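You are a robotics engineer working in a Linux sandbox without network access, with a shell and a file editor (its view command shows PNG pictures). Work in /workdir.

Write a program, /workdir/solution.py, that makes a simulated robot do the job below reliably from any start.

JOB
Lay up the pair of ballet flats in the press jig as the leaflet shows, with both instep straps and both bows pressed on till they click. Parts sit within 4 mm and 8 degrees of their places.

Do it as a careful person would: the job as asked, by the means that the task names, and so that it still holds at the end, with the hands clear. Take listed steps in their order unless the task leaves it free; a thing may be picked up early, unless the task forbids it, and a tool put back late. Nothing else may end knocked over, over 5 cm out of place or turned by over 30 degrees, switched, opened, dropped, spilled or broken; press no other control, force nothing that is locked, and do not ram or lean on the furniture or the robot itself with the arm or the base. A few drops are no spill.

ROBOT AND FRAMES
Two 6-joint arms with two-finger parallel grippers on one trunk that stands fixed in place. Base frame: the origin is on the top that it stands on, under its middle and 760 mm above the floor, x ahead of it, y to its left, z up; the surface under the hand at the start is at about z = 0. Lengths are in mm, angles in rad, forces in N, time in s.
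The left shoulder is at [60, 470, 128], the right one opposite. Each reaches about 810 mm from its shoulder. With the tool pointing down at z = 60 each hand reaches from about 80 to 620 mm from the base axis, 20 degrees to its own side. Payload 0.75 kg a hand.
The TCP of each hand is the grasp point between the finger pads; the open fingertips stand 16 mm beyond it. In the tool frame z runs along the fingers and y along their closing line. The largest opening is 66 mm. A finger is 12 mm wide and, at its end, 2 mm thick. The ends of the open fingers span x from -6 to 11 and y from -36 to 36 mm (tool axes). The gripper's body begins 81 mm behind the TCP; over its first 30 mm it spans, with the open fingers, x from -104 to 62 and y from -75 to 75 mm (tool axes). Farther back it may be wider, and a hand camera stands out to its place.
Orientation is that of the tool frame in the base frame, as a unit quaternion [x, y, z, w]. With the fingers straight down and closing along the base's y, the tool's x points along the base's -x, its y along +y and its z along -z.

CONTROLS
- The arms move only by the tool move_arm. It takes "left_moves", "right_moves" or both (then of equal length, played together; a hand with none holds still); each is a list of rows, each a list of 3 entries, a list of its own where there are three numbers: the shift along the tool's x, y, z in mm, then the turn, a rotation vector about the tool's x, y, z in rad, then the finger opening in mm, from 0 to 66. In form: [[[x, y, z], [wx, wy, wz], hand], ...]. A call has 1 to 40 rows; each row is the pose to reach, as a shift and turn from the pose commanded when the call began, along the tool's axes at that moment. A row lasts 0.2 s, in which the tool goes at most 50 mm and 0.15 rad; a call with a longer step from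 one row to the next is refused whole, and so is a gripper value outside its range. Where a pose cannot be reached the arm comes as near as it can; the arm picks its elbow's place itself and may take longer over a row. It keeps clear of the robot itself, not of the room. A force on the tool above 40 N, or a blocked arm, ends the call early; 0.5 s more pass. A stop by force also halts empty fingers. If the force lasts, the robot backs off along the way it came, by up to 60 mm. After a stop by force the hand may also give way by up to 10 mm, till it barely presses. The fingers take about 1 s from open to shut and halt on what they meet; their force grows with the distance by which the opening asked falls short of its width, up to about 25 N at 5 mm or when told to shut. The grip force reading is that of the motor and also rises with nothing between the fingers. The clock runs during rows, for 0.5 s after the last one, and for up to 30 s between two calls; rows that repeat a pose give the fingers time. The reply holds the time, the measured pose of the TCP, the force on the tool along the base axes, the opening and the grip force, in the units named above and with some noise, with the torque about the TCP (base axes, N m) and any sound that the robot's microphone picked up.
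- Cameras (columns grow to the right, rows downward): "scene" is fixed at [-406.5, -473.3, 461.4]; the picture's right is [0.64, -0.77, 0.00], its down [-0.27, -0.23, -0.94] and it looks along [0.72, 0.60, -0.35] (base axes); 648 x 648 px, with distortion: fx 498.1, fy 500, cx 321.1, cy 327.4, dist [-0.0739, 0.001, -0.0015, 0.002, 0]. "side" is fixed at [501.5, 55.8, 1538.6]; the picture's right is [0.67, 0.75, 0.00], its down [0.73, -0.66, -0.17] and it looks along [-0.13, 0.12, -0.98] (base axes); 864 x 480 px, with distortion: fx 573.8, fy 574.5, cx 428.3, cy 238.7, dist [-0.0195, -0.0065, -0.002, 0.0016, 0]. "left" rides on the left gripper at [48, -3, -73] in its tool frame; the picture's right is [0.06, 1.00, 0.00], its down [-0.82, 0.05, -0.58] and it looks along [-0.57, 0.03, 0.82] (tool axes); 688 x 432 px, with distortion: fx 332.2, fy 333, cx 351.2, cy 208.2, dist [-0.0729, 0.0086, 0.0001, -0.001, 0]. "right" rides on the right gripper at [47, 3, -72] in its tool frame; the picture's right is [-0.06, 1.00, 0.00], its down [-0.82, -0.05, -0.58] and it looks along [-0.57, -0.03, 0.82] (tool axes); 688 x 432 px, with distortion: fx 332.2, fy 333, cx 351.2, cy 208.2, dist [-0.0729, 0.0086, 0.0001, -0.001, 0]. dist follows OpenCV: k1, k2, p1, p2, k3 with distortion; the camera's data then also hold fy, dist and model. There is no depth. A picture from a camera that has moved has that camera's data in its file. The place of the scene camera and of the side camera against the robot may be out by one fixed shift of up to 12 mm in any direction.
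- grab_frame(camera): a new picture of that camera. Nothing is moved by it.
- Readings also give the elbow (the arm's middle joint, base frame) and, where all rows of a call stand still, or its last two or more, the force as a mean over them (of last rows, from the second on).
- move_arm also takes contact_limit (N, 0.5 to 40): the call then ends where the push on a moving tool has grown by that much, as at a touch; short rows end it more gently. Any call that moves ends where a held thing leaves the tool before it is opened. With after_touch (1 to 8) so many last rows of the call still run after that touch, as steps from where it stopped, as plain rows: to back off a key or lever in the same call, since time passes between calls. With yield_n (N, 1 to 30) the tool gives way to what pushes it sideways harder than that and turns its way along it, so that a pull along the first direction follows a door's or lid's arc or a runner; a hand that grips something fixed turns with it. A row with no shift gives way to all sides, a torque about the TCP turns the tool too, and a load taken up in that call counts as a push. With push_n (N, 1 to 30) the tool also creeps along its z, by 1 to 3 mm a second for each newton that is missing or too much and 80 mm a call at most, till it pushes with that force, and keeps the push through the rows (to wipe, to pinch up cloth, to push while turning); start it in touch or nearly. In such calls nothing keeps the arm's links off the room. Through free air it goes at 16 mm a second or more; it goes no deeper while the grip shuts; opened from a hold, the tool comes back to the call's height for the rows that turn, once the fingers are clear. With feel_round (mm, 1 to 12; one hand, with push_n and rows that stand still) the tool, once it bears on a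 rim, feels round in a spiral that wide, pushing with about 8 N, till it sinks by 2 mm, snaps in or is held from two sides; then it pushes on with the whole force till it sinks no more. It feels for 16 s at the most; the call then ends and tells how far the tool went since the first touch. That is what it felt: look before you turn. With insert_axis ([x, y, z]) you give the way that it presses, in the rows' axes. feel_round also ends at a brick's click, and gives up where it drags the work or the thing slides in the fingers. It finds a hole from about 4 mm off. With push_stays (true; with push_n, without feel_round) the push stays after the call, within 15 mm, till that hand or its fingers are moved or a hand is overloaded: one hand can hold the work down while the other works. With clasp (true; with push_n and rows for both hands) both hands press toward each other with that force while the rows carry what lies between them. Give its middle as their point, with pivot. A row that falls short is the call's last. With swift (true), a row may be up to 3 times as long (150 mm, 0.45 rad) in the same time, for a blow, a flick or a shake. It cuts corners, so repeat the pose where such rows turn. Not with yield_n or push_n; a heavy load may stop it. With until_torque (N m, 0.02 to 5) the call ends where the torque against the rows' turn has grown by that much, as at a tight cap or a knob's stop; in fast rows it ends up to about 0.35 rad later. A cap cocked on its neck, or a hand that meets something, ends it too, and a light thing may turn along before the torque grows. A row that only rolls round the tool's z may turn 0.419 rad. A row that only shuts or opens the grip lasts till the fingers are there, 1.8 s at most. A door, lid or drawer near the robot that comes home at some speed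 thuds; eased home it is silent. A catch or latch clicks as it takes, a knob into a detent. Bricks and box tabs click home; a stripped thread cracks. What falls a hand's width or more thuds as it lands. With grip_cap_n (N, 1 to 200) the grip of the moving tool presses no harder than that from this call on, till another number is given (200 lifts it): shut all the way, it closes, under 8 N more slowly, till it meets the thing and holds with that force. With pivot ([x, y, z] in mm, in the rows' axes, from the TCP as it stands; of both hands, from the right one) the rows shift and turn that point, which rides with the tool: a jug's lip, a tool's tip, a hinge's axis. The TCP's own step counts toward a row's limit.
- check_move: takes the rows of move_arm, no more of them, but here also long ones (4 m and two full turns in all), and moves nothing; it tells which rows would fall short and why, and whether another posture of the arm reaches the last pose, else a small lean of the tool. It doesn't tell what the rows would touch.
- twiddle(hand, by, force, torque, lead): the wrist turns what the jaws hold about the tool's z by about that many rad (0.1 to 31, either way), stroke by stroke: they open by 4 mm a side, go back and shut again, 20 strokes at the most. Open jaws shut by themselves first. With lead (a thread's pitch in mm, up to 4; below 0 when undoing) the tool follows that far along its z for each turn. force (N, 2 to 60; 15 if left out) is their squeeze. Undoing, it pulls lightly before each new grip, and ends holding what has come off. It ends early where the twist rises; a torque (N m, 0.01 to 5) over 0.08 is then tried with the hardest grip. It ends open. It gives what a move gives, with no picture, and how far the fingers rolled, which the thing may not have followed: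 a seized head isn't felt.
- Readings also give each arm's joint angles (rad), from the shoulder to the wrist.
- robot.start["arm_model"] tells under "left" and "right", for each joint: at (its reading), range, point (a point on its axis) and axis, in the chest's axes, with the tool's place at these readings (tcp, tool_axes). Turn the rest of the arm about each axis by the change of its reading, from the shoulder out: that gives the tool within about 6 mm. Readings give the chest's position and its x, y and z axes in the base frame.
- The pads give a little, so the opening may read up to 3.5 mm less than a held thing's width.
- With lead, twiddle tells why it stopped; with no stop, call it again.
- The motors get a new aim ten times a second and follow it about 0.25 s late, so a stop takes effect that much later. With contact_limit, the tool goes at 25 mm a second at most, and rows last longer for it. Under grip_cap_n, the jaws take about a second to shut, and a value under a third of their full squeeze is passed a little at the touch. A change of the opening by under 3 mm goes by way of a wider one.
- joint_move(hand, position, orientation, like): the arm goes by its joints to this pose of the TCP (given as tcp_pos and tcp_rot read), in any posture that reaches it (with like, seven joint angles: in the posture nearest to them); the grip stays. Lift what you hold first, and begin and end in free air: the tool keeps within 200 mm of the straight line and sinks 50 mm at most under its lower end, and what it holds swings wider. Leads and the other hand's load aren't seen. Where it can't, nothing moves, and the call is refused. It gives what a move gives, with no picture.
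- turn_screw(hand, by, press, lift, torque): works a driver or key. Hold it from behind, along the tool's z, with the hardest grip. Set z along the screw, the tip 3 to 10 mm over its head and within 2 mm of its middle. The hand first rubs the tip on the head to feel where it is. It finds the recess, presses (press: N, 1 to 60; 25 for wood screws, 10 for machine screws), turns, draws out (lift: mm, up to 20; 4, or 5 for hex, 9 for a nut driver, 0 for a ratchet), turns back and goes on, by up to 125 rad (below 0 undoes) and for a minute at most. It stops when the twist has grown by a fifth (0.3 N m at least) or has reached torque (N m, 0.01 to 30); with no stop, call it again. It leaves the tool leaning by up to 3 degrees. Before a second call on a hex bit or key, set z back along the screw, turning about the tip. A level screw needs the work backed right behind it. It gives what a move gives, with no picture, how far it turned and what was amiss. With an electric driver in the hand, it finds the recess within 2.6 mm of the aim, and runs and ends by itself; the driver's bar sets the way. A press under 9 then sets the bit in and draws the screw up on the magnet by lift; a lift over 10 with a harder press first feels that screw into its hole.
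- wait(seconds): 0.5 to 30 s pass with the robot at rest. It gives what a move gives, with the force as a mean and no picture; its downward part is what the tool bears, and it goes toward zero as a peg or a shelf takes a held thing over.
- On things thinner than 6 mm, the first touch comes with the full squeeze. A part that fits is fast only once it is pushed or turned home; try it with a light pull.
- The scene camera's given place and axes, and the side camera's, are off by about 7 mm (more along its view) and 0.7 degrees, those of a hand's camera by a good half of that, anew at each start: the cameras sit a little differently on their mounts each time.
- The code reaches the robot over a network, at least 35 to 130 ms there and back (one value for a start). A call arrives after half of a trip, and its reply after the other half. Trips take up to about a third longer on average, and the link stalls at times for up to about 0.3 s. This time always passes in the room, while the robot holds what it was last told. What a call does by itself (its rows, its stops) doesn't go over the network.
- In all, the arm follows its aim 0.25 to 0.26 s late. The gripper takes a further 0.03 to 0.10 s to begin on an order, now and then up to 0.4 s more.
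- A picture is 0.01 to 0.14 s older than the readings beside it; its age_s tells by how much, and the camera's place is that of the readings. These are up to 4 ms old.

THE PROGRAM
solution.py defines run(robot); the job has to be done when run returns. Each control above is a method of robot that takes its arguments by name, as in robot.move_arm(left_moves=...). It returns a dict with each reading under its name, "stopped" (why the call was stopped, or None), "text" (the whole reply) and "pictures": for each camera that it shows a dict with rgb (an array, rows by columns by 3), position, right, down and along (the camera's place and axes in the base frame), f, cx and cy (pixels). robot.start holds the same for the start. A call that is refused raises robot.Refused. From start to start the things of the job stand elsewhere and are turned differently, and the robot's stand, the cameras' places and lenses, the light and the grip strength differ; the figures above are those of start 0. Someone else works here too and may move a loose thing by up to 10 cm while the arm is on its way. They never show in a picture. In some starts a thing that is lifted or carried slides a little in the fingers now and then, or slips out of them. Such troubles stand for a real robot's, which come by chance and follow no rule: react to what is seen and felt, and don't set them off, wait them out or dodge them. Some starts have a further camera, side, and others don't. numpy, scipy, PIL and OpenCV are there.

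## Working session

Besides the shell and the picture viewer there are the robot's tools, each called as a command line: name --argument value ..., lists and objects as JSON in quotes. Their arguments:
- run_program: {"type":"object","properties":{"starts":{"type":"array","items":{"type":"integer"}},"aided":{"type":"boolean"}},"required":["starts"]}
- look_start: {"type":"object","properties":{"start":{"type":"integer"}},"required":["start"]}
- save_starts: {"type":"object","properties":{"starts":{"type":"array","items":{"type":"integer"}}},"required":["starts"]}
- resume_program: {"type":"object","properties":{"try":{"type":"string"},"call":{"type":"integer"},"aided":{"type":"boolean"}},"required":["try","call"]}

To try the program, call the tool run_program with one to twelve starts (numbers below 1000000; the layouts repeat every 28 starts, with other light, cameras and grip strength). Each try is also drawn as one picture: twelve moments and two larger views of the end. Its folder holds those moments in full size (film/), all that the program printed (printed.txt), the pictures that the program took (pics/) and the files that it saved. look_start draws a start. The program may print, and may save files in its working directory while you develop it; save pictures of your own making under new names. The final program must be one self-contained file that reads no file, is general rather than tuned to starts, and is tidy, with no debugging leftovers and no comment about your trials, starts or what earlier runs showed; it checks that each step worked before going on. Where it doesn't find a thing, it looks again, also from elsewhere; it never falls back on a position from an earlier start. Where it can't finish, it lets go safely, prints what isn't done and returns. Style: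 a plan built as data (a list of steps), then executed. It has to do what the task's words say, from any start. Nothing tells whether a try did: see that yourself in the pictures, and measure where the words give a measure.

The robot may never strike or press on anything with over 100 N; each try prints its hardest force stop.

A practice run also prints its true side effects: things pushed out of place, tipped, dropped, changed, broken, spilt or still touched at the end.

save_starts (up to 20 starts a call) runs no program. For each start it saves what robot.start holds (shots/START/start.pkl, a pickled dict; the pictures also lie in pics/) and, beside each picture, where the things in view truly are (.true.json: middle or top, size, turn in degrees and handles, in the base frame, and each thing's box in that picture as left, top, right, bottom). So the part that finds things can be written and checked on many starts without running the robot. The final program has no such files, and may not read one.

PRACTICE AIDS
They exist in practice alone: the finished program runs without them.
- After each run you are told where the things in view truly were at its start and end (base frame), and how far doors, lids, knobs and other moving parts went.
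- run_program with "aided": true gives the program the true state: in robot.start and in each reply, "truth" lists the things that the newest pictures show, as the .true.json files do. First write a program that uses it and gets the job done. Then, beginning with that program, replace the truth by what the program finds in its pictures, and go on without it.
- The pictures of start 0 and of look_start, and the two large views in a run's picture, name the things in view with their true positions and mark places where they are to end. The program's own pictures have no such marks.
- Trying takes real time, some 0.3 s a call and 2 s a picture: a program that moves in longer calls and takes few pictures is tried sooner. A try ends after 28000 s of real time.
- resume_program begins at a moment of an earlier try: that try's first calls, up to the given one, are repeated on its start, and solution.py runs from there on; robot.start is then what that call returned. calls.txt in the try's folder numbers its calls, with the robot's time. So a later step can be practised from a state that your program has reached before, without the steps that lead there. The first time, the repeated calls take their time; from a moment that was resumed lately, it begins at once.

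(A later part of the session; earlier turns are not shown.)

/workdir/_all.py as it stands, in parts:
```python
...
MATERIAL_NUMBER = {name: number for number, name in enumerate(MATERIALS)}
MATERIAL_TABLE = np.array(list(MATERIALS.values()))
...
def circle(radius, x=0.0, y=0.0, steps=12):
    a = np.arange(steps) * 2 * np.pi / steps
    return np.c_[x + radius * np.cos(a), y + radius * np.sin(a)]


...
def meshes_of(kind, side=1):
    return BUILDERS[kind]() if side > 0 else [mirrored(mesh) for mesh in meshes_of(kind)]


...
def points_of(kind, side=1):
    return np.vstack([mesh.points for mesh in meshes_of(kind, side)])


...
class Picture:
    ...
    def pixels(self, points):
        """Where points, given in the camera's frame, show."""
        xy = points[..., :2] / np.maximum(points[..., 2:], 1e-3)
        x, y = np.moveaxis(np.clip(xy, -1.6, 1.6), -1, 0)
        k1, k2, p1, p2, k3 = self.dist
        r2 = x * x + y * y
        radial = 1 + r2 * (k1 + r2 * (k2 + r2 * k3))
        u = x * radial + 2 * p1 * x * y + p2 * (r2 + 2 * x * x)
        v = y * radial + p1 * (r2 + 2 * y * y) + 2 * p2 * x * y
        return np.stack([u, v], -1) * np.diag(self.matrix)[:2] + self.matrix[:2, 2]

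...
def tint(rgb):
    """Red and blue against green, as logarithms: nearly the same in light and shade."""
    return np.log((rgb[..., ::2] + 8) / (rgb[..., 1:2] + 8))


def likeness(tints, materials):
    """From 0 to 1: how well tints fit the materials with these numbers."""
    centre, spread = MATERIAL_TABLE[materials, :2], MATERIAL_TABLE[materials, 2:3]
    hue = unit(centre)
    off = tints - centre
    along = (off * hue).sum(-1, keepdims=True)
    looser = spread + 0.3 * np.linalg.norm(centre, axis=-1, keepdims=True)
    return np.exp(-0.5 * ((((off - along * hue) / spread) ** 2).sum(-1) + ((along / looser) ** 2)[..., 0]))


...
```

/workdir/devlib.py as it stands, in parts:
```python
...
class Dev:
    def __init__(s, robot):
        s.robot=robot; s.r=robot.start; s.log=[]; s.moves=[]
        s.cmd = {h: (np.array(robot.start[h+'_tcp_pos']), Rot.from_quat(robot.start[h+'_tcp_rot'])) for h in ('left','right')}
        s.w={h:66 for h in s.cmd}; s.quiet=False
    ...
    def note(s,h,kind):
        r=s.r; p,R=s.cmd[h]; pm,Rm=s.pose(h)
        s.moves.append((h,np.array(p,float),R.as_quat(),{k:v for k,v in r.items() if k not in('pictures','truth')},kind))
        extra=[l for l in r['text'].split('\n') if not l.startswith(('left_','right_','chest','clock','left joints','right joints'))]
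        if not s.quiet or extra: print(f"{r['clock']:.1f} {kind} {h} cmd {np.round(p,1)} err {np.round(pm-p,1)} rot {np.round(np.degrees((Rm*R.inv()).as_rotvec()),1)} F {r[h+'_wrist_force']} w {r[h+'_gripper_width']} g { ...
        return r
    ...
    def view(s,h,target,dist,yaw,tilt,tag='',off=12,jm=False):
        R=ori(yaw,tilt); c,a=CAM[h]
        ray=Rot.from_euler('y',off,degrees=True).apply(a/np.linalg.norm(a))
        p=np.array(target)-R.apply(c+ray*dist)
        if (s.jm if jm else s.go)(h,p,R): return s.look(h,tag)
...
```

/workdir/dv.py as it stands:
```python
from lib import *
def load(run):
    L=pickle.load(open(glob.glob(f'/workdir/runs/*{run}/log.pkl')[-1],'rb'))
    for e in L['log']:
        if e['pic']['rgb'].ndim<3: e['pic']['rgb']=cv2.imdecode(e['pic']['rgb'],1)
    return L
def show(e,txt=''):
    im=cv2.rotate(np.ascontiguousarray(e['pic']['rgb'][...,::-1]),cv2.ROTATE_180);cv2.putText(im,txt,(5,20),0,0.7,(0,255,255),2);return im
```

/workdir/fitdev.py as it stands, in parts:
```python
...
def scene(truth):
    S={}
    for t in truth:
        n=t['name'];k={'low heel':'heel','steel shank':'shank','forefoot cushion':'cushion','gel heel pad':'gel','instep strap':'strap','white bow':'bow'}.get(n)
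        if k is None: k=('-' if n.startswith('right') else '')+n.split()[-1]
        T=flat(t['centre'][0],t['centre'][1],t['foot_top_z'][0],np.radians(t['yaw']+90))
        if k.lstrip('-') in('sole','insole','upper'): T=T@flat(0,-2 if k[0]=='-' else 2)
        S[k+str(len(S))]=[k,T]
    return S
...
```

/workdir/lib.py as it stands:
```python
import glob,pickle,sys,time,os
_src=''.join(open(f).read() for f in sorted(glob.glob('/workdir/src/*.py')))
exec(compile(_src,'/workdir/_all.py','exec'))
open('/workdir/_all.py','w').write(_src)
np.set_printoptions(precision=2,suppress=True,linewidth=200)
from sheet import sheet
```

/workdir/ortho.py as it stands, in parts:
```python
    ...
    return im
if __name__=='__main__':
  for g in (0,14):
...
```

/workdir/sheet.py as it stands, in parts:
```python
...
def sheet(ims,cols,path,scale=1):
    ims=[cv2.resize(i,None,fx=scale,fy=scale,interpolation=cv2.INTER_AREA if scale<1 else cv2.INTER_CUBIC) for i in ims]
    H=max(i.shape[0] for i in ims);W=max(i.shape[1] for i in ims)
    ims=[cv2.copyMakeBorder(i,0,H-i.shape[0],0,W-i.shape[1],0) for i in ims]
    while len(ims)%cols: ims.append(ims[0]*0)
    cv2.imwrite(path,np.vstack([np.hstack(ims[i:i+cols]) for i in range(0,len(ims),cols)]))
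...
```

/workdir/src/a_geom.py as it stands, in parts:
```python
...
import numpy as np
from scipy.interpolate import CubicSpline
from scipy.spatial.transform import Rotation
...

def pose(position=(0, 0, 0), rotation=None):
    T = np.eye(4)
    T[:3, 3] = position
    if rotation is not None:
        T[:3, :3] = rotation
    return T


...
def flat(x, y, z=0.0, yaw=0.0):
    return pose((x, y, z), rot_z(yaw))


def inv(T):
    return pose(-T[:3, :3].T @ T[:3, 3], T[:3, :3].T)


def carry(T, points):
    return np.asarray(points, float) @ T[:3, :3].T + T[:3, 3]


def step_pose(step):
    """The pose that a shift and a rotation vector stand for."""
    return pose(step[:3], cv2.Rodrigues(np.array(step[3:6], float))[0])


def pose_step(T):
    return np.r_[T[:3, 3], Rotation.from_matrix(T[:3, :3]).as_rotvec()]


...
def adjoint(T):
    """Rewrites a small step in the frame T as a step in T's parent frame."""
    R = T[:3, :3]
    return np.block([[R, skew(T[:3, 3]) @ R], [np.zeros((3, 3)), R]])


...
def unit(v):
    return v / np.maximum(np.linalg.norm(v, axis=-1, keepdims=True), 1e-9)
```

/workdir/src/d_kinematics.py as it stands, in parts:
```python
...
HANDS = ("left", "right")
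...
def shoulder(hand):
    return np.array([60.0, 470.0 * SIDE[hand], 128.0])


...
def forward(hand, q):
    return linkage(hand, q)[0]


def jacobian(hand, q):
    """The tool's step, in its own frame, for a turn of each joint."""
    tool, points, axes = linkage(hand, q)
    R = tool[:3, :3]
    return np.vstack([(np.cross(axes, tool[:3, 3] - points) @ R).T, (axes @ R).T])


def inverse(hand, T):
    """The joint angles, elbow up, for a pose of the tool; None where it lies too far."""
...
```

View /workdir/v/a.png

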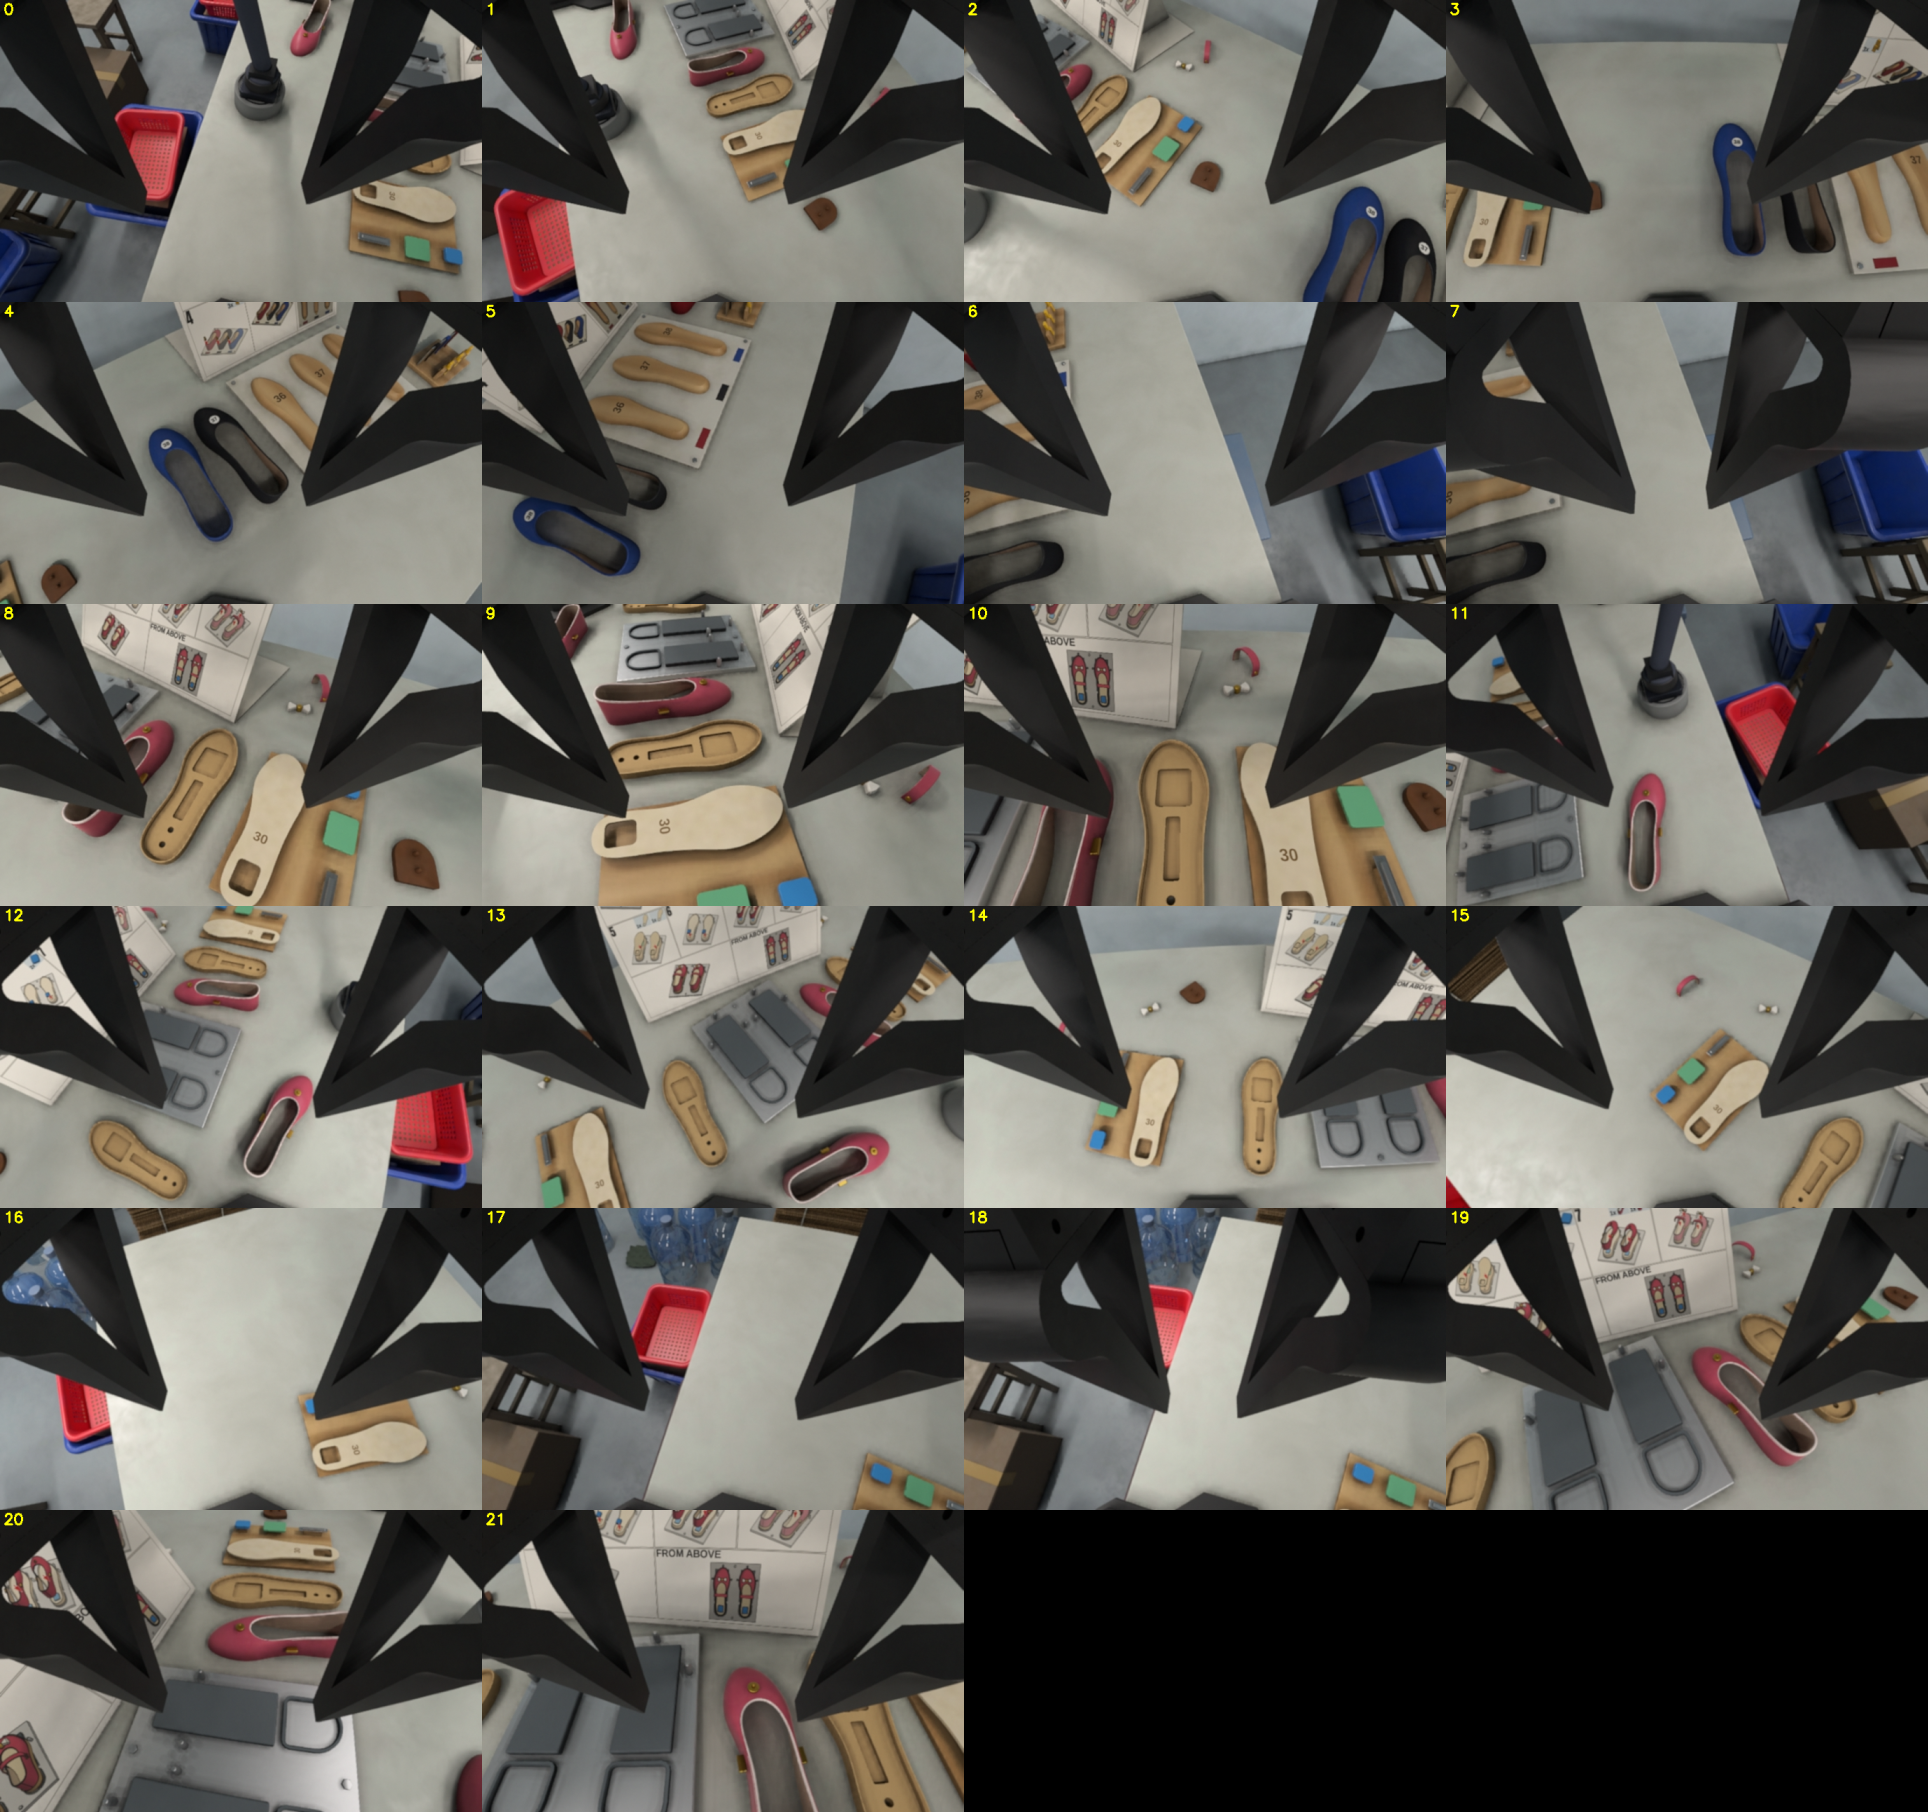

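```bash
cd /workdir; mkdir -p old; cp -r src old/src1; sed -i 's/^JOINT_HIGH = .*/JOINT_HIGH = np.array([3.0, 1.17, 3.0, 2.9, 2.17, 2.98])/; s/^JOINT_LOW = .*/JOINT_LOW = np.array([-3.0, -1.75, 0.42, -2.9, 0.3, -2.98])/' src/d_kinematics.py
cat > src/e_picture.py <<'E'


# ---------------------------------------------------------------- pictures and their edges

# The outline of the finger on the tool's +y side as its camera sees it, with the gripper shut, and what it hides.
FINGER_OUTLINE = np.array([(-25.9, 6.65, -50), (-2.04, -0.13, 15.23), (7.99, 0.17, 16.18), (16.46, 22.22, -29)])
FINGER_COVER = (np.vstack([(-29.6, 7.7, -60), FINGER_OUTLINE[1:], (-26, 60, -50)]),
                np.array([(24.7, 5, -45.3), (24.7, 120, -45.3), (-26, 120, -56), (-26, 6, -56)]))


def finger_points(points, opening):
    points = points + [0, opening / 2, 0]
    return points, points * [1, -1, 1]


class Picture:
    """A hand camera's picture, balanced so that the bench is a plain grey."""

    def __init__(self, data, cast=None):
        self.matrix = np.array([[data["f"], 0, data["cx"]], [0, data.get("fy", data["f"]), data["cy"]], [0, 0, 1]])
        self.dist = np.array(data.get("dist", np.zeros(5)), float)
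        self.focal = data["f"]
        axes = Rotation.from_matrix(np.array([data["right"], data["down"], data["along"]]).T)
        self.given_pose = pose(data["position"], axes.as_matrix())
        self.size = np.array(data["rgb"].shape[1::-1])
        self.bench = self.bench_colour(data["rgb"])
        cast = self.bench if cast is None else cast
        self.rgb = np.asarray(data["rgb"], np.float32) * np.float32(cast.mean() / cast)
        self.clear = np.ones(self.rgb.shape[:2], np.uint8)

    @staticmethod
    def bench_colour(rgb):
        pixels = rgb[:rgb.shape[0] * 2 // 3:4, ::4].reshape(-1, 3).astype(float)
        plain = (np.abs(tint(pixels)) < 0.22).all(1) & (pixels.min(1) > 70) & (pixels.max(1) < 250)
        return np.median(pixels[plain], 0) if plain.sum() > 50 else np.full(3, 150.0)

    def hide_fingers(self, mount, opening):
        for corners in FINGER_COVER:
            border = np.linspace(corners, np.roll(corners, -1, 0), 12, axis=1).reshape(-1, 3)
            for points in finger_points(border, opening):
                cv2.fillPoly(self.clear, [self.pixels(carry(inv(mount), points)).round().astype(np.int32)], 0)
        self.clear = cv2.erode(self.clear, np.ones((7, 7)), borderValue=0)

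    def pixels(self, points):
        """Where points, given in the camera's frame, show."""
        depth = np.maximum(points[..., 2], 1e-3)
        x, y = np.clip(points[..., 0] / depth, -1.6, 1.6), np.clip(points[..., 1] / depth, -1.6, 1.6)
        k1, k2, p1, p2, k3 = self.dist.tolist()
        (fx, _, cx), (_, fy, cy), _ = self.matrix.tolist()
        r2 = x * x + y * y
        radial = 1 + r2 * (k1 + r2 * (k2 + r2 * k3)) + 2 * (p1 * y + p2 * x)
        return np.stack([(x * radial + p2 * r2) * fx + cx, (y * radial + p1 * r2) * fy + cy], -1)

    def rays(self, pixels):
        xy = cv2.undistortPoints(np.asarray(pixels, float).reshape(-1, 1, 2), self.matrix, self.dist)[:, 0]
        return np.c_[xy, np.ones(len(xy))]

    def sample(self, layer, points, method=cv2.INTER_NEAREST):
        """The values of a layer of the picture at these points; 0 outside of it."""
        shape = points.shape[:-1]
        if not points.size:
            return np.zeros(shape + layer.shape[2:], layer.dtype)
        uv = self.pixels(points).astype(np.float32).reshape(shape[0], -1, 2)
        return cv2.remap(layer, uv, None, method).reshape(shape + layer.shape[2:])

    def shows(self, points):
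        return self.sample(self.clear, points) > 0

    def colours(self, points):
        return self.sample(self.rgb, points, cv2.INTER_LINEAR)


def tint(rgb):
    """Red and blue against green, as logarithms: nearly the same in light and shade."""
    return np.log((rgb[..., ::2] + 8) / (rgb[..., 1:2] + 8))


def likeness(tints, materials):
    """From 0 to 1: how well tints fit the materials with these numbers."""
    centre, spread = MATERIAL_TABLE[materials, :2], MATERIAL_TABLE[materials, 2:3]
    hue = unit(centre)
    off = tints - centre
    along = (off * hue).sum(-1, keepdims=True)
    looser = spread + 0.3 * np.linalg.norm(centre, axis=-1, keepdims=True)
    return np.exp(-0.5 * ((((off - along * hue) / spread) ** 2).sum(-1) + ((along / looser) ** 2)[..., 0]))


def cast_rays(pieces, rays):
    """The depth and the material that each ray meets first among meshes, each given with its points in view."""
    depth, material = np.full(len(rays), np.inf), np.full(len(rays), MATERIAL_NUMBER["bench"])
    for mesh, points in pieces:
        xy = points[:, :2] / np.maximum(points[:, 2:], 1e-3)
        near = np.flatnonzero(((rays[:, :2] >= xy.min(0)) & (rays[:, :2] <= xy.max(0))).all(1))
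        if not len(near):
            continue
        a, b, c = points[mesh.faces].transpose(1, 0, 2)
        sides = np.stack([np.cross(a, b), np.cross(b, c), np.cross(c, a)])
        volume = (sides[0] * c).sum(1)
        shares = np.float32(rays[near]) @ np.float32(sides * np.sign(volume)[:, None]).transpose(0, 2, 1)
        ray, face = np.nonzero(shares.min(0) > 0)
        reach = np.abs(volume[face]) / shares[:, ray, face].sum(0)
        order = np.argsort(-reach)
        order = order[reach[order] < depth[near[ray[order]]]]
        depth[near[ray[order]]] = reach[order]
        material[near[ray[order]]] = np.where(volume[face[order]] < 0, MATERIAL_NUMBER[mesh.material], MATERIAL_NUMBER[mesh.back])
    return depth, material


def pieces_of(meshes, T):
    return [(mesh, carry(T, mesh.points)) for mesh in meshes]


class Marks:
    """Points on a thing's outlines, in its own frame, with the materials inside and outside of each."""

    def __init__(self, points, tangents, inner, outer):
        self.points, self.tangents, self.inner, self.outer = points, tangents, inner, outer

    @classmethod
    def in_sight(cls, picture, meshes, T, others, most=260):
        """The marks of meshes at the pose T in the camera's frame that neither they nor the other pieces hide."""
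        own, rows = pieces_of(meshes, T), []
        for mesh, points in own:
            a, b, c = points[mesh.faces].transpose(1, 0, 2)
            facing = ((np.cross(a, b) * c).sum(1) < 0)[mesh.edge_faces]
            outline = (facing[:, 0] != facing[:, 1]) | (mesh.edge_faces[:, 0] == mesh.edge_faces[:, 1])
            edges = outline & (points[mesh.edges][..., 2] > 10).all(1)
            rows.append(points[np.c_[mesh.edges, mesh.edge_third][edges]])
        start, end, third = np.vstack(rows).transpose(1, 0, 2)
        lengths = np.linalg.norm(end / end[:, 2:] - start / start[:, 2:], axis=1) * picture.focal
        total = np.r_[0, np.cumsum(np.minimum(lengths, 600))]
        stations = np.arange(1.0, total[-1], np.clip(total[-1] / most, 2.5, 8))
        k = np.searchsorted(total, stations, side="right") - 1
        points = start[k] + ((stations - total[k]) / np.diff(total)[k])[:, None] * (end - start)[k]
        shown = picture.shows(points)
        points, k = points[shown], k[shown]
        tangents = unit(end - start)[k]
        tangents *= np.where((np.cross(points, tangents) * third[k]).sum(1) > 0, -1, 1)[:, None]
        rays, normals = rays_and_normals(points, tangents)
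        depth, material = cast_rays(own + others, np.vstack([rays + normals * k / picture.focal for k in (-0.05, -1.5, 1.5)]))
        depth, material = depth.reshape(3, -1), material.reshape(3, -1)
        keep = (depth[0] > points[:, 2] - 2.0) & (material[1] != material[2])
        return cls(carry(inv(T), points[keep]), tangents[keep] @ T[:3, :3], material[1, keep], material[2, keep])

    @classmethod
    def of_fingers(cls, opening):
        shares = (np.linspace(0.1, 0.97, 30), np.linspace(0.15, 0.85, 8), np.linspace(0.03, 0.75, 24))
        sides = np.diff(FINGER_OUTLINE, axis=0)
        points = np.vstack([corner + share[:, None] * side for corner, side, share in zip(FINGER_OUTLINE, sides, shares)])
        tangents = np.repeat(unit(sides), [len(share) for share in shares], axis=0)
        count = 2 * len(points)
        return cls(np.vstack(finger_points(points, opening)), np.vstack([-tangents, tangents * [1, -1, 1]]),
                   np.full(count, MATERIAL_NUMBER["finger"]), np.full(count, MATERIAL_NUMBER["bench"]))

    def slopes(self, picture, T):
        """By how many pixels each mark moves outwards for a step of the thing in its own frame."""
        points = carry(T, self.points)
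        _, normals = rays_and_normals(points, self.tangents @ T[:3, :3].T)
        pull = np.c_[normals[:, :2], -(normals * points).sum(1) / points[:, 2]] * picture.focal / points[:, 2:] @ T[:3, :3]
        return np.c_[pull, np.cross(self.points, pull)]

    def strengths(self, picture, T, reach):
        """How much each pixel across the marks looks like their edge, and where exactly such an edge would lie."""
        rays, normals = rays_and_normals(carry(T, self.points), self.tangents @ T[:3, :3].T)
        along = np.c_[-normals[:, 1], normals[:, 0], normals[:, 2]] / picture.focal
        line = rays[:, None] + normals[:, None] * np.arange(-reach - 3, reach + 4)[None, :, None] / picture.focal
        profile = sum(picture.colours(line + along[:, None] * k) for k in (-1.2, 0, 1.2)) / 3
        slope = (profile[:, 2:] - profile[:, :-2]) / 2
        size, tints = np.linalg.norm(slope, axis=2), tint(profile)
        fit = (0.15 + likeness(tints[:, 1:-5], self.inner[:, None])) * (0.4 + likeness(tints[:, 5:-1], self.outer[:, None])) / 1.61
        brighter = (MATERIAL_TABLE[self.outer, 3] - MATERIAL_TABLE[self.inner, 3])[:, None]
        fit *= np.where((np.abs(brighter) > 0.3) & (slope[:, 2:-2].sum(2) * brighter < 0), 0.15, 1.0)
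        low, middle, high = size[:, 1:-3], size[:, 2:-2], size[:, 3:-1]
        fit *= (middle >= low) & (middle > high) & (middle > 2.5) & picture.shows(line[:, 3:-3])
        offsets = np.arange(-reach, reach + 1) + 0.5 * (low - high) / np.minimum(low - 2 * middle + high, -1e-6)
        return np.minimum(fit * middle / (middle + 12) / 0.35, 1.5), offsets

    def edges(self, picture, T, reach):
        """For each mark how many pixels outwards its likeliest edge lies, and a weight from 0 to 1."""
        strength, offsets = self.strengths(picture, T, reach)
        best = (strength * np.exp(-0.5 * (np.arange(-reach, reach + 1) / (0.8 * reach)) ** 2)).argmax(1)
        index = np.arange(len(best))
        weight = np.minimum(strength[index, best], 1)
        return np.where(weight > 0, offsets[index, best], 0), weight


def rays_and_normals(points, tangents):
    return points / points[:, 2:], np.c_[unit(np.cross(points, tangents)[:, :2]), np.zeros(len(points))]


def settle_on_edges(slopes, offsets, weights, prior, before, softness):
    """The step that lays marks on their edges, given the step already taken from a prior; and the marks' weights."""
    step = np.zeros(6)
    for _ in range(4):
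        robust = weights / (1 + ((offsets - slopes @ step) / softness) ** 2) ** 2
        step = np.linalg.solve(slopes.T @ (slopes * robust[:, None]) + prior, slopes.T @ (robust * offsets) - prior @ before)
        softness = max(0.8 * softness, 1.0)
    return step, robust


def fit_mount(views, mount):
    """Where the camera truly sits in the tool's frame, from pictures of the fingers at several openings."""
    T, first = inv(mount), mount
    prior = np.diag(np.repeat([5.0, 0.012], 3) ** -2.0) * 0.2
    for reach in (40, 25, 12, 6, 3, 3):
        parts = [(marks.slopes(picture, T), *marks.edges(picture, T, reach)) for picture, marks in views]
        slopes, offsets, weights = (np.concatenate(part) for part in zip(*parts))
        step, robust = settle_on_edges(slopes, offsets, weights, prior, pose_step(first @ T), reach)
        T = T @ step_pose(step)
    return inv(T), np.mean(robust > 0.2)


class Fit:
    """A thing's pose in a picture, found by its edges near an expected pose that has the given covariance."""

    def __init__(self, picture, meshes, expected, covariance, others, dice):
        self.pose, self.quality, self.count = expected, 0.0, 0
        prior = np.linalg.inv(covariance)
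        marks = Marks.in_sight(picture, meshes, expected, others)
        if len(marks.points) < 12:
            return
        slopes = marks.slopes(picture, expected)
        doubt = np.sqrt(np.percentile(((slopes @ covariance) * slopes).sum(1), 90))
        if doubt > 1.0:
            self.pose = expected @ step_pose(self.search(picture, marks, slopes, covariance, doubt, dice))
        for reach, anew in ((4, doubt > 1.0), (3, doubt > 4.0), (2, False)):
            if anew:
                marks = Marks.in_sight(picture, meshes, self.pose, others)
                if len(marks.points) < 12:
                    return
            slopes, (offsets, weights) = marks.slopes(picture, self.pose), marks.edges(picture, self.pose, reach)
            step, robust = settle_on_edges(slopes, offsets, weights, prior, pose_step(inv(expected) @ self.pose), 0.6 * reach)
            self.pose = self.pose @ step_pose(step)
        left = offsets - slopes @ step
        self.marks, self.count = marks, len(left)
        self.quality = np.mean(np.minimum(weights / 0.4, 1) * np.exp(-0.5 * (left / 0.9) ** 2))
        self.information = slopes.T @ (slopes * robust[:, None])
        self.pull = slopes.T @ (robust * left)

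    def search(self, picture, marks, slopes, covariance, doubt, dice):
        """The best of many steps, drawn ever closer round the best ones so far."""
        reach = int(min(3 * doubt + 3, 60))
        strength = np.float32(marks.strengths(picture, self.pose, reach)[0])
        every = max(len(slopes) // 120, 1)
        strength, scaled = strength[::every], slopes[::every] @ np.linalg.cholesky(covariance)
        rows, best, blur = np.arange(len(scaled)), np.zeros((1, 6)), max(doubt / 3, 1.0)
        for turn in range(4 + int(np.log2(blur) * 2)):
            layer = gaussian_filter1d(maximum_filter1d(strength, 2 * int(blur / 2) + 1, axis=1), blur, axis=1, mode="constant")
            layer /= np.percentile(layer.max(1), 75) + 1e-6
            shape = np.linalg.inv(np.eye(6) + (turn > 0) * scaled.T @ scaled / len(scaled) / blur ** 2 / 2)
            tries = best[dice.integers(len(best), size=900)] + dice.normal(size=(900, 6)) @ np.linalg.cholesky(shape).T
            tries[:len(best)] = best
            place = np.clip(np.rint(tries @ scaled.T).astype(int) + reach, 0, 2 * reach)
            score = layer[rows, place].mean(1) - 0.004 * (tries ** 2).sum(1)
            best, blur = tries[np.argsort(-score)[:max(40 >> turn, 6)]], max(0.65 * blur, 0.8)
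        return np.linalg.cholesky(covariance) @ best[0]
E
sed -i 's/^from scipy.interpolate import CubicSpline/&\nfrom scipy.ndimage import gaussian_filter1d, maximum_filter1d/' src/a_geom.py
cat > src/f_world.py <<'E'


# ---------------------------------------------------------------- what is known of the arms and the things

def spread(across, up, tilt, turn):
    return np.array([across, across, up, tilt, tilt, turn])


# An arm's errors: its joints' zeros, its stand, its flange, and a part that wanders with the posture.
ARM_SPREAD = np.r_[0.04, 0.015, 0.015, 0.04, 0.04, 0.04, spread(6, 6, 0.006, 0.006), spread(0.6, 0.6, 0.004, 0.004),
                   spread(0.4, 0.4, 0.002, 0.002)]
ARM_SLOT = {hand: slice(24 * k, 24 * k + 24) for k, hand in enumerate(HANDS)}


class Thing:
    """A rigid thing with its pose: in the base frame, or in the tool's frame of the hand that holds it."""

    def __init__(self, kind, side, T):
        self.kind, self.side, self.pose = kind, side, T
        self.holder, self.laid, self.sightings = None, False, 0

    @property
    def meshes(self):
        return meshes_of(self.kind, self.side)

    @property
    def points(self):
        return points_of(self.kind, self.side)


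class World:
    """One Kalman filter over the errors of both arms and the poses of all things."""

    def __init__(self):
        self.errors = {hand: np.zeros(24) for hand in HANDS}
        self.mounts, self.things = {}, []
        self.covariance = np.diag(np.tile(ARM_SPREAD, 2) ** 2)

    def stand_and_flange(self, hand):
        errors, at = self.errors[hand], pose(shoulder(hand))
        return at @ step_pose(errors[6:12]) @ inv(at), step_pose(errors[12:18] + errors[18:])

    def tool(self, hand, q):
        """Where the tool truly is at these joint readings."""
        stand, flange = self.stand_and_flange(hand)
        return stand @ forward(hand, q + self.errors[hand][:6]) @ flange

    def joints(self, hand, T):
        """The joint readings at which the tool truly is at T; None where there are none."""
        stand, flange = self.stand_and_flange(hand)
        q = inverse(hand, inv(stand) @ T @ inv(flange))
        return None if q is None else q - self.errors[hand][:6]

    def slot(self, thing):
        first = 48 + 6 * self.things.index(thing)
        return slice(first, first + 6)

    def add(self, thing, doubt):
        self.things.append(thing)
        self.covariance = np.pad(self.covariance, (0, 6))
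        self.loosen(thing, doubt)

    def forget(self, thing):
        slot = self.slot(thing)
        self.covariance = np.delete(np.delete(self.covariance, slot, 0), slot, 1)
        self.things.remove(thing)

    def loosen(self, thing, doubt):
        self.covariance[self.slot(thing), self.slot(thing)] += np.diag(doubt ** 2)

    def wander(self, hand, distance):
        """After a move, part of what the last pictures told about the tool's place no longer holds."""
        keep = np.exp(-distance / 250)
        slot = slice(ARM_SLOT[hand].stop - 6, ARM_SLOT[hand].stop)
        self.errors[hand][18:] *= keep
        self.covariance[slot] *= keep
        self.covariance[:, slot] *= keep
        self.covariance[slot, slot] += np.diag(ARM_SPREAD[18:] ** 2 * (1 - keep ** 2))

    def tool_slopes(self, hand, q):
        slopes = np.zeros((6, len(self.covariance)))
        slopes[:, ARM_SLOT[hand]] = np.hstack([jacobian(hand, q + self.errors[hand][:6]),
                                               adjoint(inv(self.tool(hand, q)) @ pose(shoulder(hand))), np.eye(6), np.eye(6)])
        return slopes

    def in_tool(self, hand, q, thing):
        """A thing's pose in the tool's frame, and how its step there hangs on the filter's state."""
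        T = thing.pose if thing.holder else inv(self.tool(hand, q)) @ thing.pose
        slopes = np.zeros((6, len(self.covariance))) if thing.holder else -adjoint(inv(T)) @ self.tool_slopes(hand, q)
        slopes[:, self.slot(thing)] += np.eye(6)
        return T, slopes

    def change_frame(self, thing, T, slopes, holder):
        change = np.eye(len(self.covariance))
        change[self.slot(thing)] = slopes
        self.covariance = change @ self.covariance @ change.T
        thing.pose, thing.holder = T, holder

    def take(self, hand, q, thing):
        self.change_frame(thing, *self.in_tool(hand, q, thing), hand)

    def leave(self, hand, q, thing):
        slopes = adjoint(inv(thing.pose)) @ self.tool_slopes(hand, q)
        slopes[:, self.slot(thing)] += np.eye(6)
        self.change_frame(thing, self.tool(hand, q) @ thing.pose, slopes, None)

    def update(self, slopes, information, pull):
        """Takes in a measurement of slopes @ state, given as its information matrix and that times its innovation."""
        linked = self.covariance @ slopes.T
        gain = linked @ np.linalg.inv(np.eye(len(pull)) + information @ slopes @ linked)
        state = gain @ pull
        self.covariance -= gain @ information @ linked.T
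        self.covariance = (self.covariance + self.covariance.T) / 2
        for hand in HANDS:
            self.errors[hand] += state[ARM_SLOT[hand]]
        for thing, step in zip(self.things, state[48:].reshape(-1, 6)):
            thing.pose = thing.pose @ step_pose(step)

    def pin(self, thing, T, doubt):
        """Takes in that a thing's pose is T."""
        slopes = np.zeros((6, len(self.covariance)))
        slopes[:, self.slot(thing)] = np.eye(6)
        self.update(slopes, np.diag(doubt ** -2.0), pose_step(inv(thing.pose) @ T) / doubt ** 2)
E
cat > src/g_sight.py <<'E'


# ---------------------------------------------------------------- following things in a picture

GOOD_FIT = 0.5


class Sight:
    """One picture of a hand's camera, with the joint readings and the opening at which it was taken."""

    def __init__(self, world, hand, q, picture, opening, dice):
        self.world, self.hand, self.q, self.picture, self.dice = world, hand, q, picture, dice
        picture.hide_fingers(world.mounts[hand], opening)

    @property
    def camera(self):
        return self.world.tool(self.hand, self.q) @ self.world.mounts[self.hand]

    def expected(self, thing):
        return inv(self.world.mounts[self.hand] if thing.holder else self.camera) @ thing.pose

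    def share_shown(self, thing):
        return self.picture.shows(carry(self.expected(thing), thing.points[::3])).mean()

    def others(self, thing):
        """The pieces of the other things that may lie before or behind this one."""
        def box(points):
            xy = points[:, :2] / np.maximum(points[:, 2:], 1e-3)
            return xy.min(0), xy.max(0)

        low, high = box(carry(self.expected(thing), thing.points))
        pieces = []
        for other in self.world.things:
            if other is not thing and other.holder in (None, self.hand):
                T = self.expected(other)
                points = carry(T, other.points)
                start, end = box(points)
                if points[:, 2].max() > 10 and (start < high + 0.05).all() and (end > low - 0.05).all():
                    pieces += pieces_of(other.meshes, T)
        return pieces

    def fit(self, thing, extra=np.zeros(6)):
        _, slopes = self.world.in_tool(self.hand, self.q, thing)
        expected = self.expected(thing)
        covariance = slopes @ self.world.covariance @ slopes.T + np.diag(extra ** 2) + self.floor(thing, expected)
        fit = Fit(self.picture, thing.meshes, expected, covariance, self.others(thing), self.dice)
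        step = pose_step(inv(expected) @ fit.pose)
        fit.surprise = step @ np.linalg.solve(covariance, step)
        return fit

    @staticmethod
    def floor(thing, T):
        """The covariance that no number of marks brings down, since shapes and edges are only known so well."""
        size = np.ptp(thing.points[:, :2], axis=0)
        ray = inv(T)[:3, 3]
        distance = np.linalg.norm(ray)
        blur = 0.1 + 0.0006 * distance
        floor = np.diag(np.r_[[blur] * 3, 3 * blur / size[1], 3 * blur / size[0], 1.5 * blur / size.max()] ** 2)
        floor[:3, :3] += np.outer(ray, ray) * (2 * blur / size.mean()) ** 2
        return floor

    def take_in(self, thing, fit):
        _, slopes = self.world.in_tool(self.hand, self.q, thing)
        pull = fit.information @ pose_step(inv(self.expected(thing)) @ fit.pose) + fit.pull
        damping = np.linalg.inv(np.eye(6) + fit.information @ self.floor(thing, fit.pose))
        self.world.update(slopes, damping @ fit.information, damping @ pull)
        thing.sightings += 1
E
cat > t1.py <<'E'
from dv import *
NAMES={'low heel':'heel','steel shank':'shank','forefoot cushion':'cushion','gel heel pad':'gel','instep strap':'strap','white bow':'bow'}
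def truth_things(truth):
    out=[]
    for t in truth:
        n=t['name'];k=NAMES.get(n) or n.split()[-1];s=-1 if n.startswith('right') else 1
        T=flat(t['centre'][0],t['centre'][1],t['foot_top_z'][0],np.radians(t['yaw']+90))
        out.append(Thing(k,s,T))
    return out
def rd(r,h): return pose(r[h+'_tcp_pos'],Rotation.from_quat(r[h+'_tcp_rot']).as_matrix())
def prep(run):
    L=load(run)['log'];W=World();dice=np.random.default_rng(0)
    for h in HANDS:
        E=[e for e in L if e['cam']==h]
        cast=np.median([unit(Picture.bench_colour(e['pic']['rgb'])) for e in E],0)
        for e in E: e['P']=Picture(e['pic'],cast);e['w']=e['read'][h+'_gripper_width']
        Mg=step_pose(np.mean([pose_step(inv(rd(e['read'],h))@e['P'].given_pose) for e in E],0))
        W.mounts[h],ql=fit_mount([(E[i]['P'],Marks.of_fingers(E[i]['w'])) for i in(3,7)],Mg)
        W.mq=getattr(W,'mq',[])+[round(ql,2)]
        for e in E: e['S']=Sight(W,h,inverse(h,e['P'].given_pose@inv(Mg)),e['P'],e['w'],dice)
    return L,W
def overlay(e,things=None,txt=''):
    S=e['S'];im=np.ascontiguousarray(e['pic']['rgb'][...,::-1]).copy()
    im[S.picture.clear==0]//=2
    for t in things or S.world.things:
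        T=S.expected(t)
        if S.share_shown(t)==0: continue
        m=Marks.in_sight(S.picture,t.meshes,T,S.others(t))
        for u in S.picture.pixels(carry(T,m.points)): cv2.circle(im,(int(u[0]*8),int(u[1]*8)),6,(0,255,0),-1,cv2.LINE_AA,3)
    im=cv2.rotate(im,cv2.ROTATE_180);cv2.putText(im,txt,(5,20),0,0.7,(0,255,255),2);return im
if __name__=='__main__':
  for run in sys.argv[1:]:
    L,W=prep('start'+run);seen={}
    for e in L:
        for t in truth_things(e['truth'] or []): seen[t.kind,tuple(t.pose[:2,3].round(-1))]=t
    for t in seen.values(): W.add(t,spread(1,.3,.003,.01))
    print(run,W.mq,len(W.things));t0=time.process_time()
    for i in [2,1,0,8,9,10,13,14,15,12,11,19,20,21]:
        e=L[i];S=e['S'];W.wander(e['cam'],1000);out=[]
        for t in sorted(W.things,key=lambda t:-np.ptp(t.points[:,0])*S.share_shown(t)/np.linalg.norm(S.expected(t)[:3,3])):
            if S.share_shown(t)<0.4 or S.expected(t)[2,3]>600: continue
            f=S.fit(t);ok=f.quality>GOOD_FIT and f.surprise<30
            if ok: S.take_in(t,f)
            out.append(f"{t.kind}:{f.quality:.2f}/{f.surprise:.0f}{'' if ok else '!'}")
        print(i,*out)
    print(time.process_time()-t0,[W.errors[h][:12]*np.r_[[1000]*6,1,1,1,1000,1000,1000] for h in HANDS])
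    sheet([overlay(L[i],txt=str(i)) for i in(1,2,8,10,13,14,15,19,21)],3,'v/a.png',.95)
E
python3 t1.py 29 28
```

```text
29 [np.float64(0.97), np.float64(0.94)] 16
2 insole:0.97/1 sole:0.86/2 upper:0.77/3 shank:0.88/1 cushion:0.99/0 gel:0.40/0!
1 sole:0.86/3 upper:0.76/1 insole:0.97/1 heel:0.85/1 shank:0.95/1 cushion:0.96/0 gel:0.48/0!
0 insole:0.95/1 sole:0.82/0 shank:0.56/0 heel:0.99/0 cushion:0.93/1 gel:0.50/0!
8 sole:0.87/2 upper:0.68/2 insole:0.90/1 cushion:0.96/2 shank:0.87/5 gel:0.63/1
9 sole:0.81/2 upper:0.78/1 upper:0.71/3 heel:0.85/3
10 upper:0.71/1 sole:0.87/2 insole:0.75/3 cushion:0.92/1
13 sole:0.82/3 upper:0.69/1 insole:0.95/1 shank:0.63/5 cushion:0.98/1 gel:0.39/1! bow:0.64/2 strap:0.92/0
14 insole:0.96/1 sole:0.74/2 upper:0.69/4 shank:0.59/0 cushion:0.98/1 heel:0.99/0 gel:0.34/1! bow:0.72/1
15 sole:0.72/3 insole:0.96/0 upper:0.70/2 shank:0.48/0! cushion:0.98/0 gel:0.26/0! bow:0.81/1 strap:0.94/0
12 sole:0.76/4 insole:0.93/1 upper:0.74/1 sole:0.79/2 heel:0.97/4 heel:0.93/1
11 upper:0.65/2
19 upper:0.62/1 sole:0.93/5 heel:0.91/1
20 upper:0.69/3 sole:0.74/2 insole:0.93/3 shank:0.63/0 cushion:0.91/1 gel:0.75/1
21 upper:0.77/3 upper:0.72/2 sole:0.90/0
2.080175659 [array([-25.49,   4.29,   4.31,  81.75,  15.64, -64.99,   4.38,   3.16,   0.45,  -6.42,  -6.49,   0.99]), array([  8.5 ,   8.78,  -5.41, -25.45,  39.19,  14.96,   7.22,  -1.35,  -1.34,  -0.61,  -4.19,  -0.34])]
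28 [np.float64(0.96), np.float64(0.98)] 16
2 insole:0.97/2 sole:0.91/1 shank:0.57/1 heel:0.90/0 cushion:0.98/0 gel:0.47/0!
1 sole:0.89/2 upper:0.77/1 insole:0.98/0 upper:0.61/2 shank:0.60/0 heel:0.98/0
0 insole:0.96/1 upper:0.58/1 shank:0.50/1! cushion:0.95/1 gel:0.47/0!
8 sole:0.78/1 insole:0.94/1 upper:0.74/2 heel:0.99/1 cushion:0.98/1 shank:0.70/1
9 insole:0.94/2 sole:0.90/2 upper:0.73/0 sole:0.72/2 cushion:0.99/2 gel:0.34/0!
10 sole:0.89/0 insole:0.93/1 shank:0.89/8 cushion:0.92/3 heel:0.95/0
13 sole:0.87/5 upper:0.58/5 insole:0.98/2 shank:0.44/17! cushion:0.95/2 bow:0.78/1
14 insole:0.96/1 sole:0.80/3 heel:0.99/1 gel:0.52/0 shank:0.00/0! cushion:0.91/0 bow:0.73/0
15 insole:0.96/0 sole:0.78/3 shank:0.43/1! cushion:0.96/2 gel:0.53/0 bow:0.69/0 strap:0.82/0
12 upper:0.53/2 sole:0.72/2 upper:0.70/1 sole:0.87/5 insole:0.94/7 shank:0.57/1 cushion:0.83/1
11 upper:0.64/6
19 upper:0.67/1 sole:0.76/1
20 sole:0.75/3 upper:0.74/0 insole:0.92/2 shank:0.59/0 cushion:0.73/0 gel:0.71/1 heel:1.00/0
21 upper:0.63/2
1.8508789140000004 [array([ 15.57,   9.34,  -0.97, -48.79,   4.63, -55.88,   1.36,  -3.14,   0.72,   1.49,  -6.14,  -0.58]), array([  5.39,   3.5 ,  -8.84, -13.66,  -5.04, -47.83,  -3.1 ,  -0.67,  -1.94,   0.24,  -0.62,   0.07])]
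```

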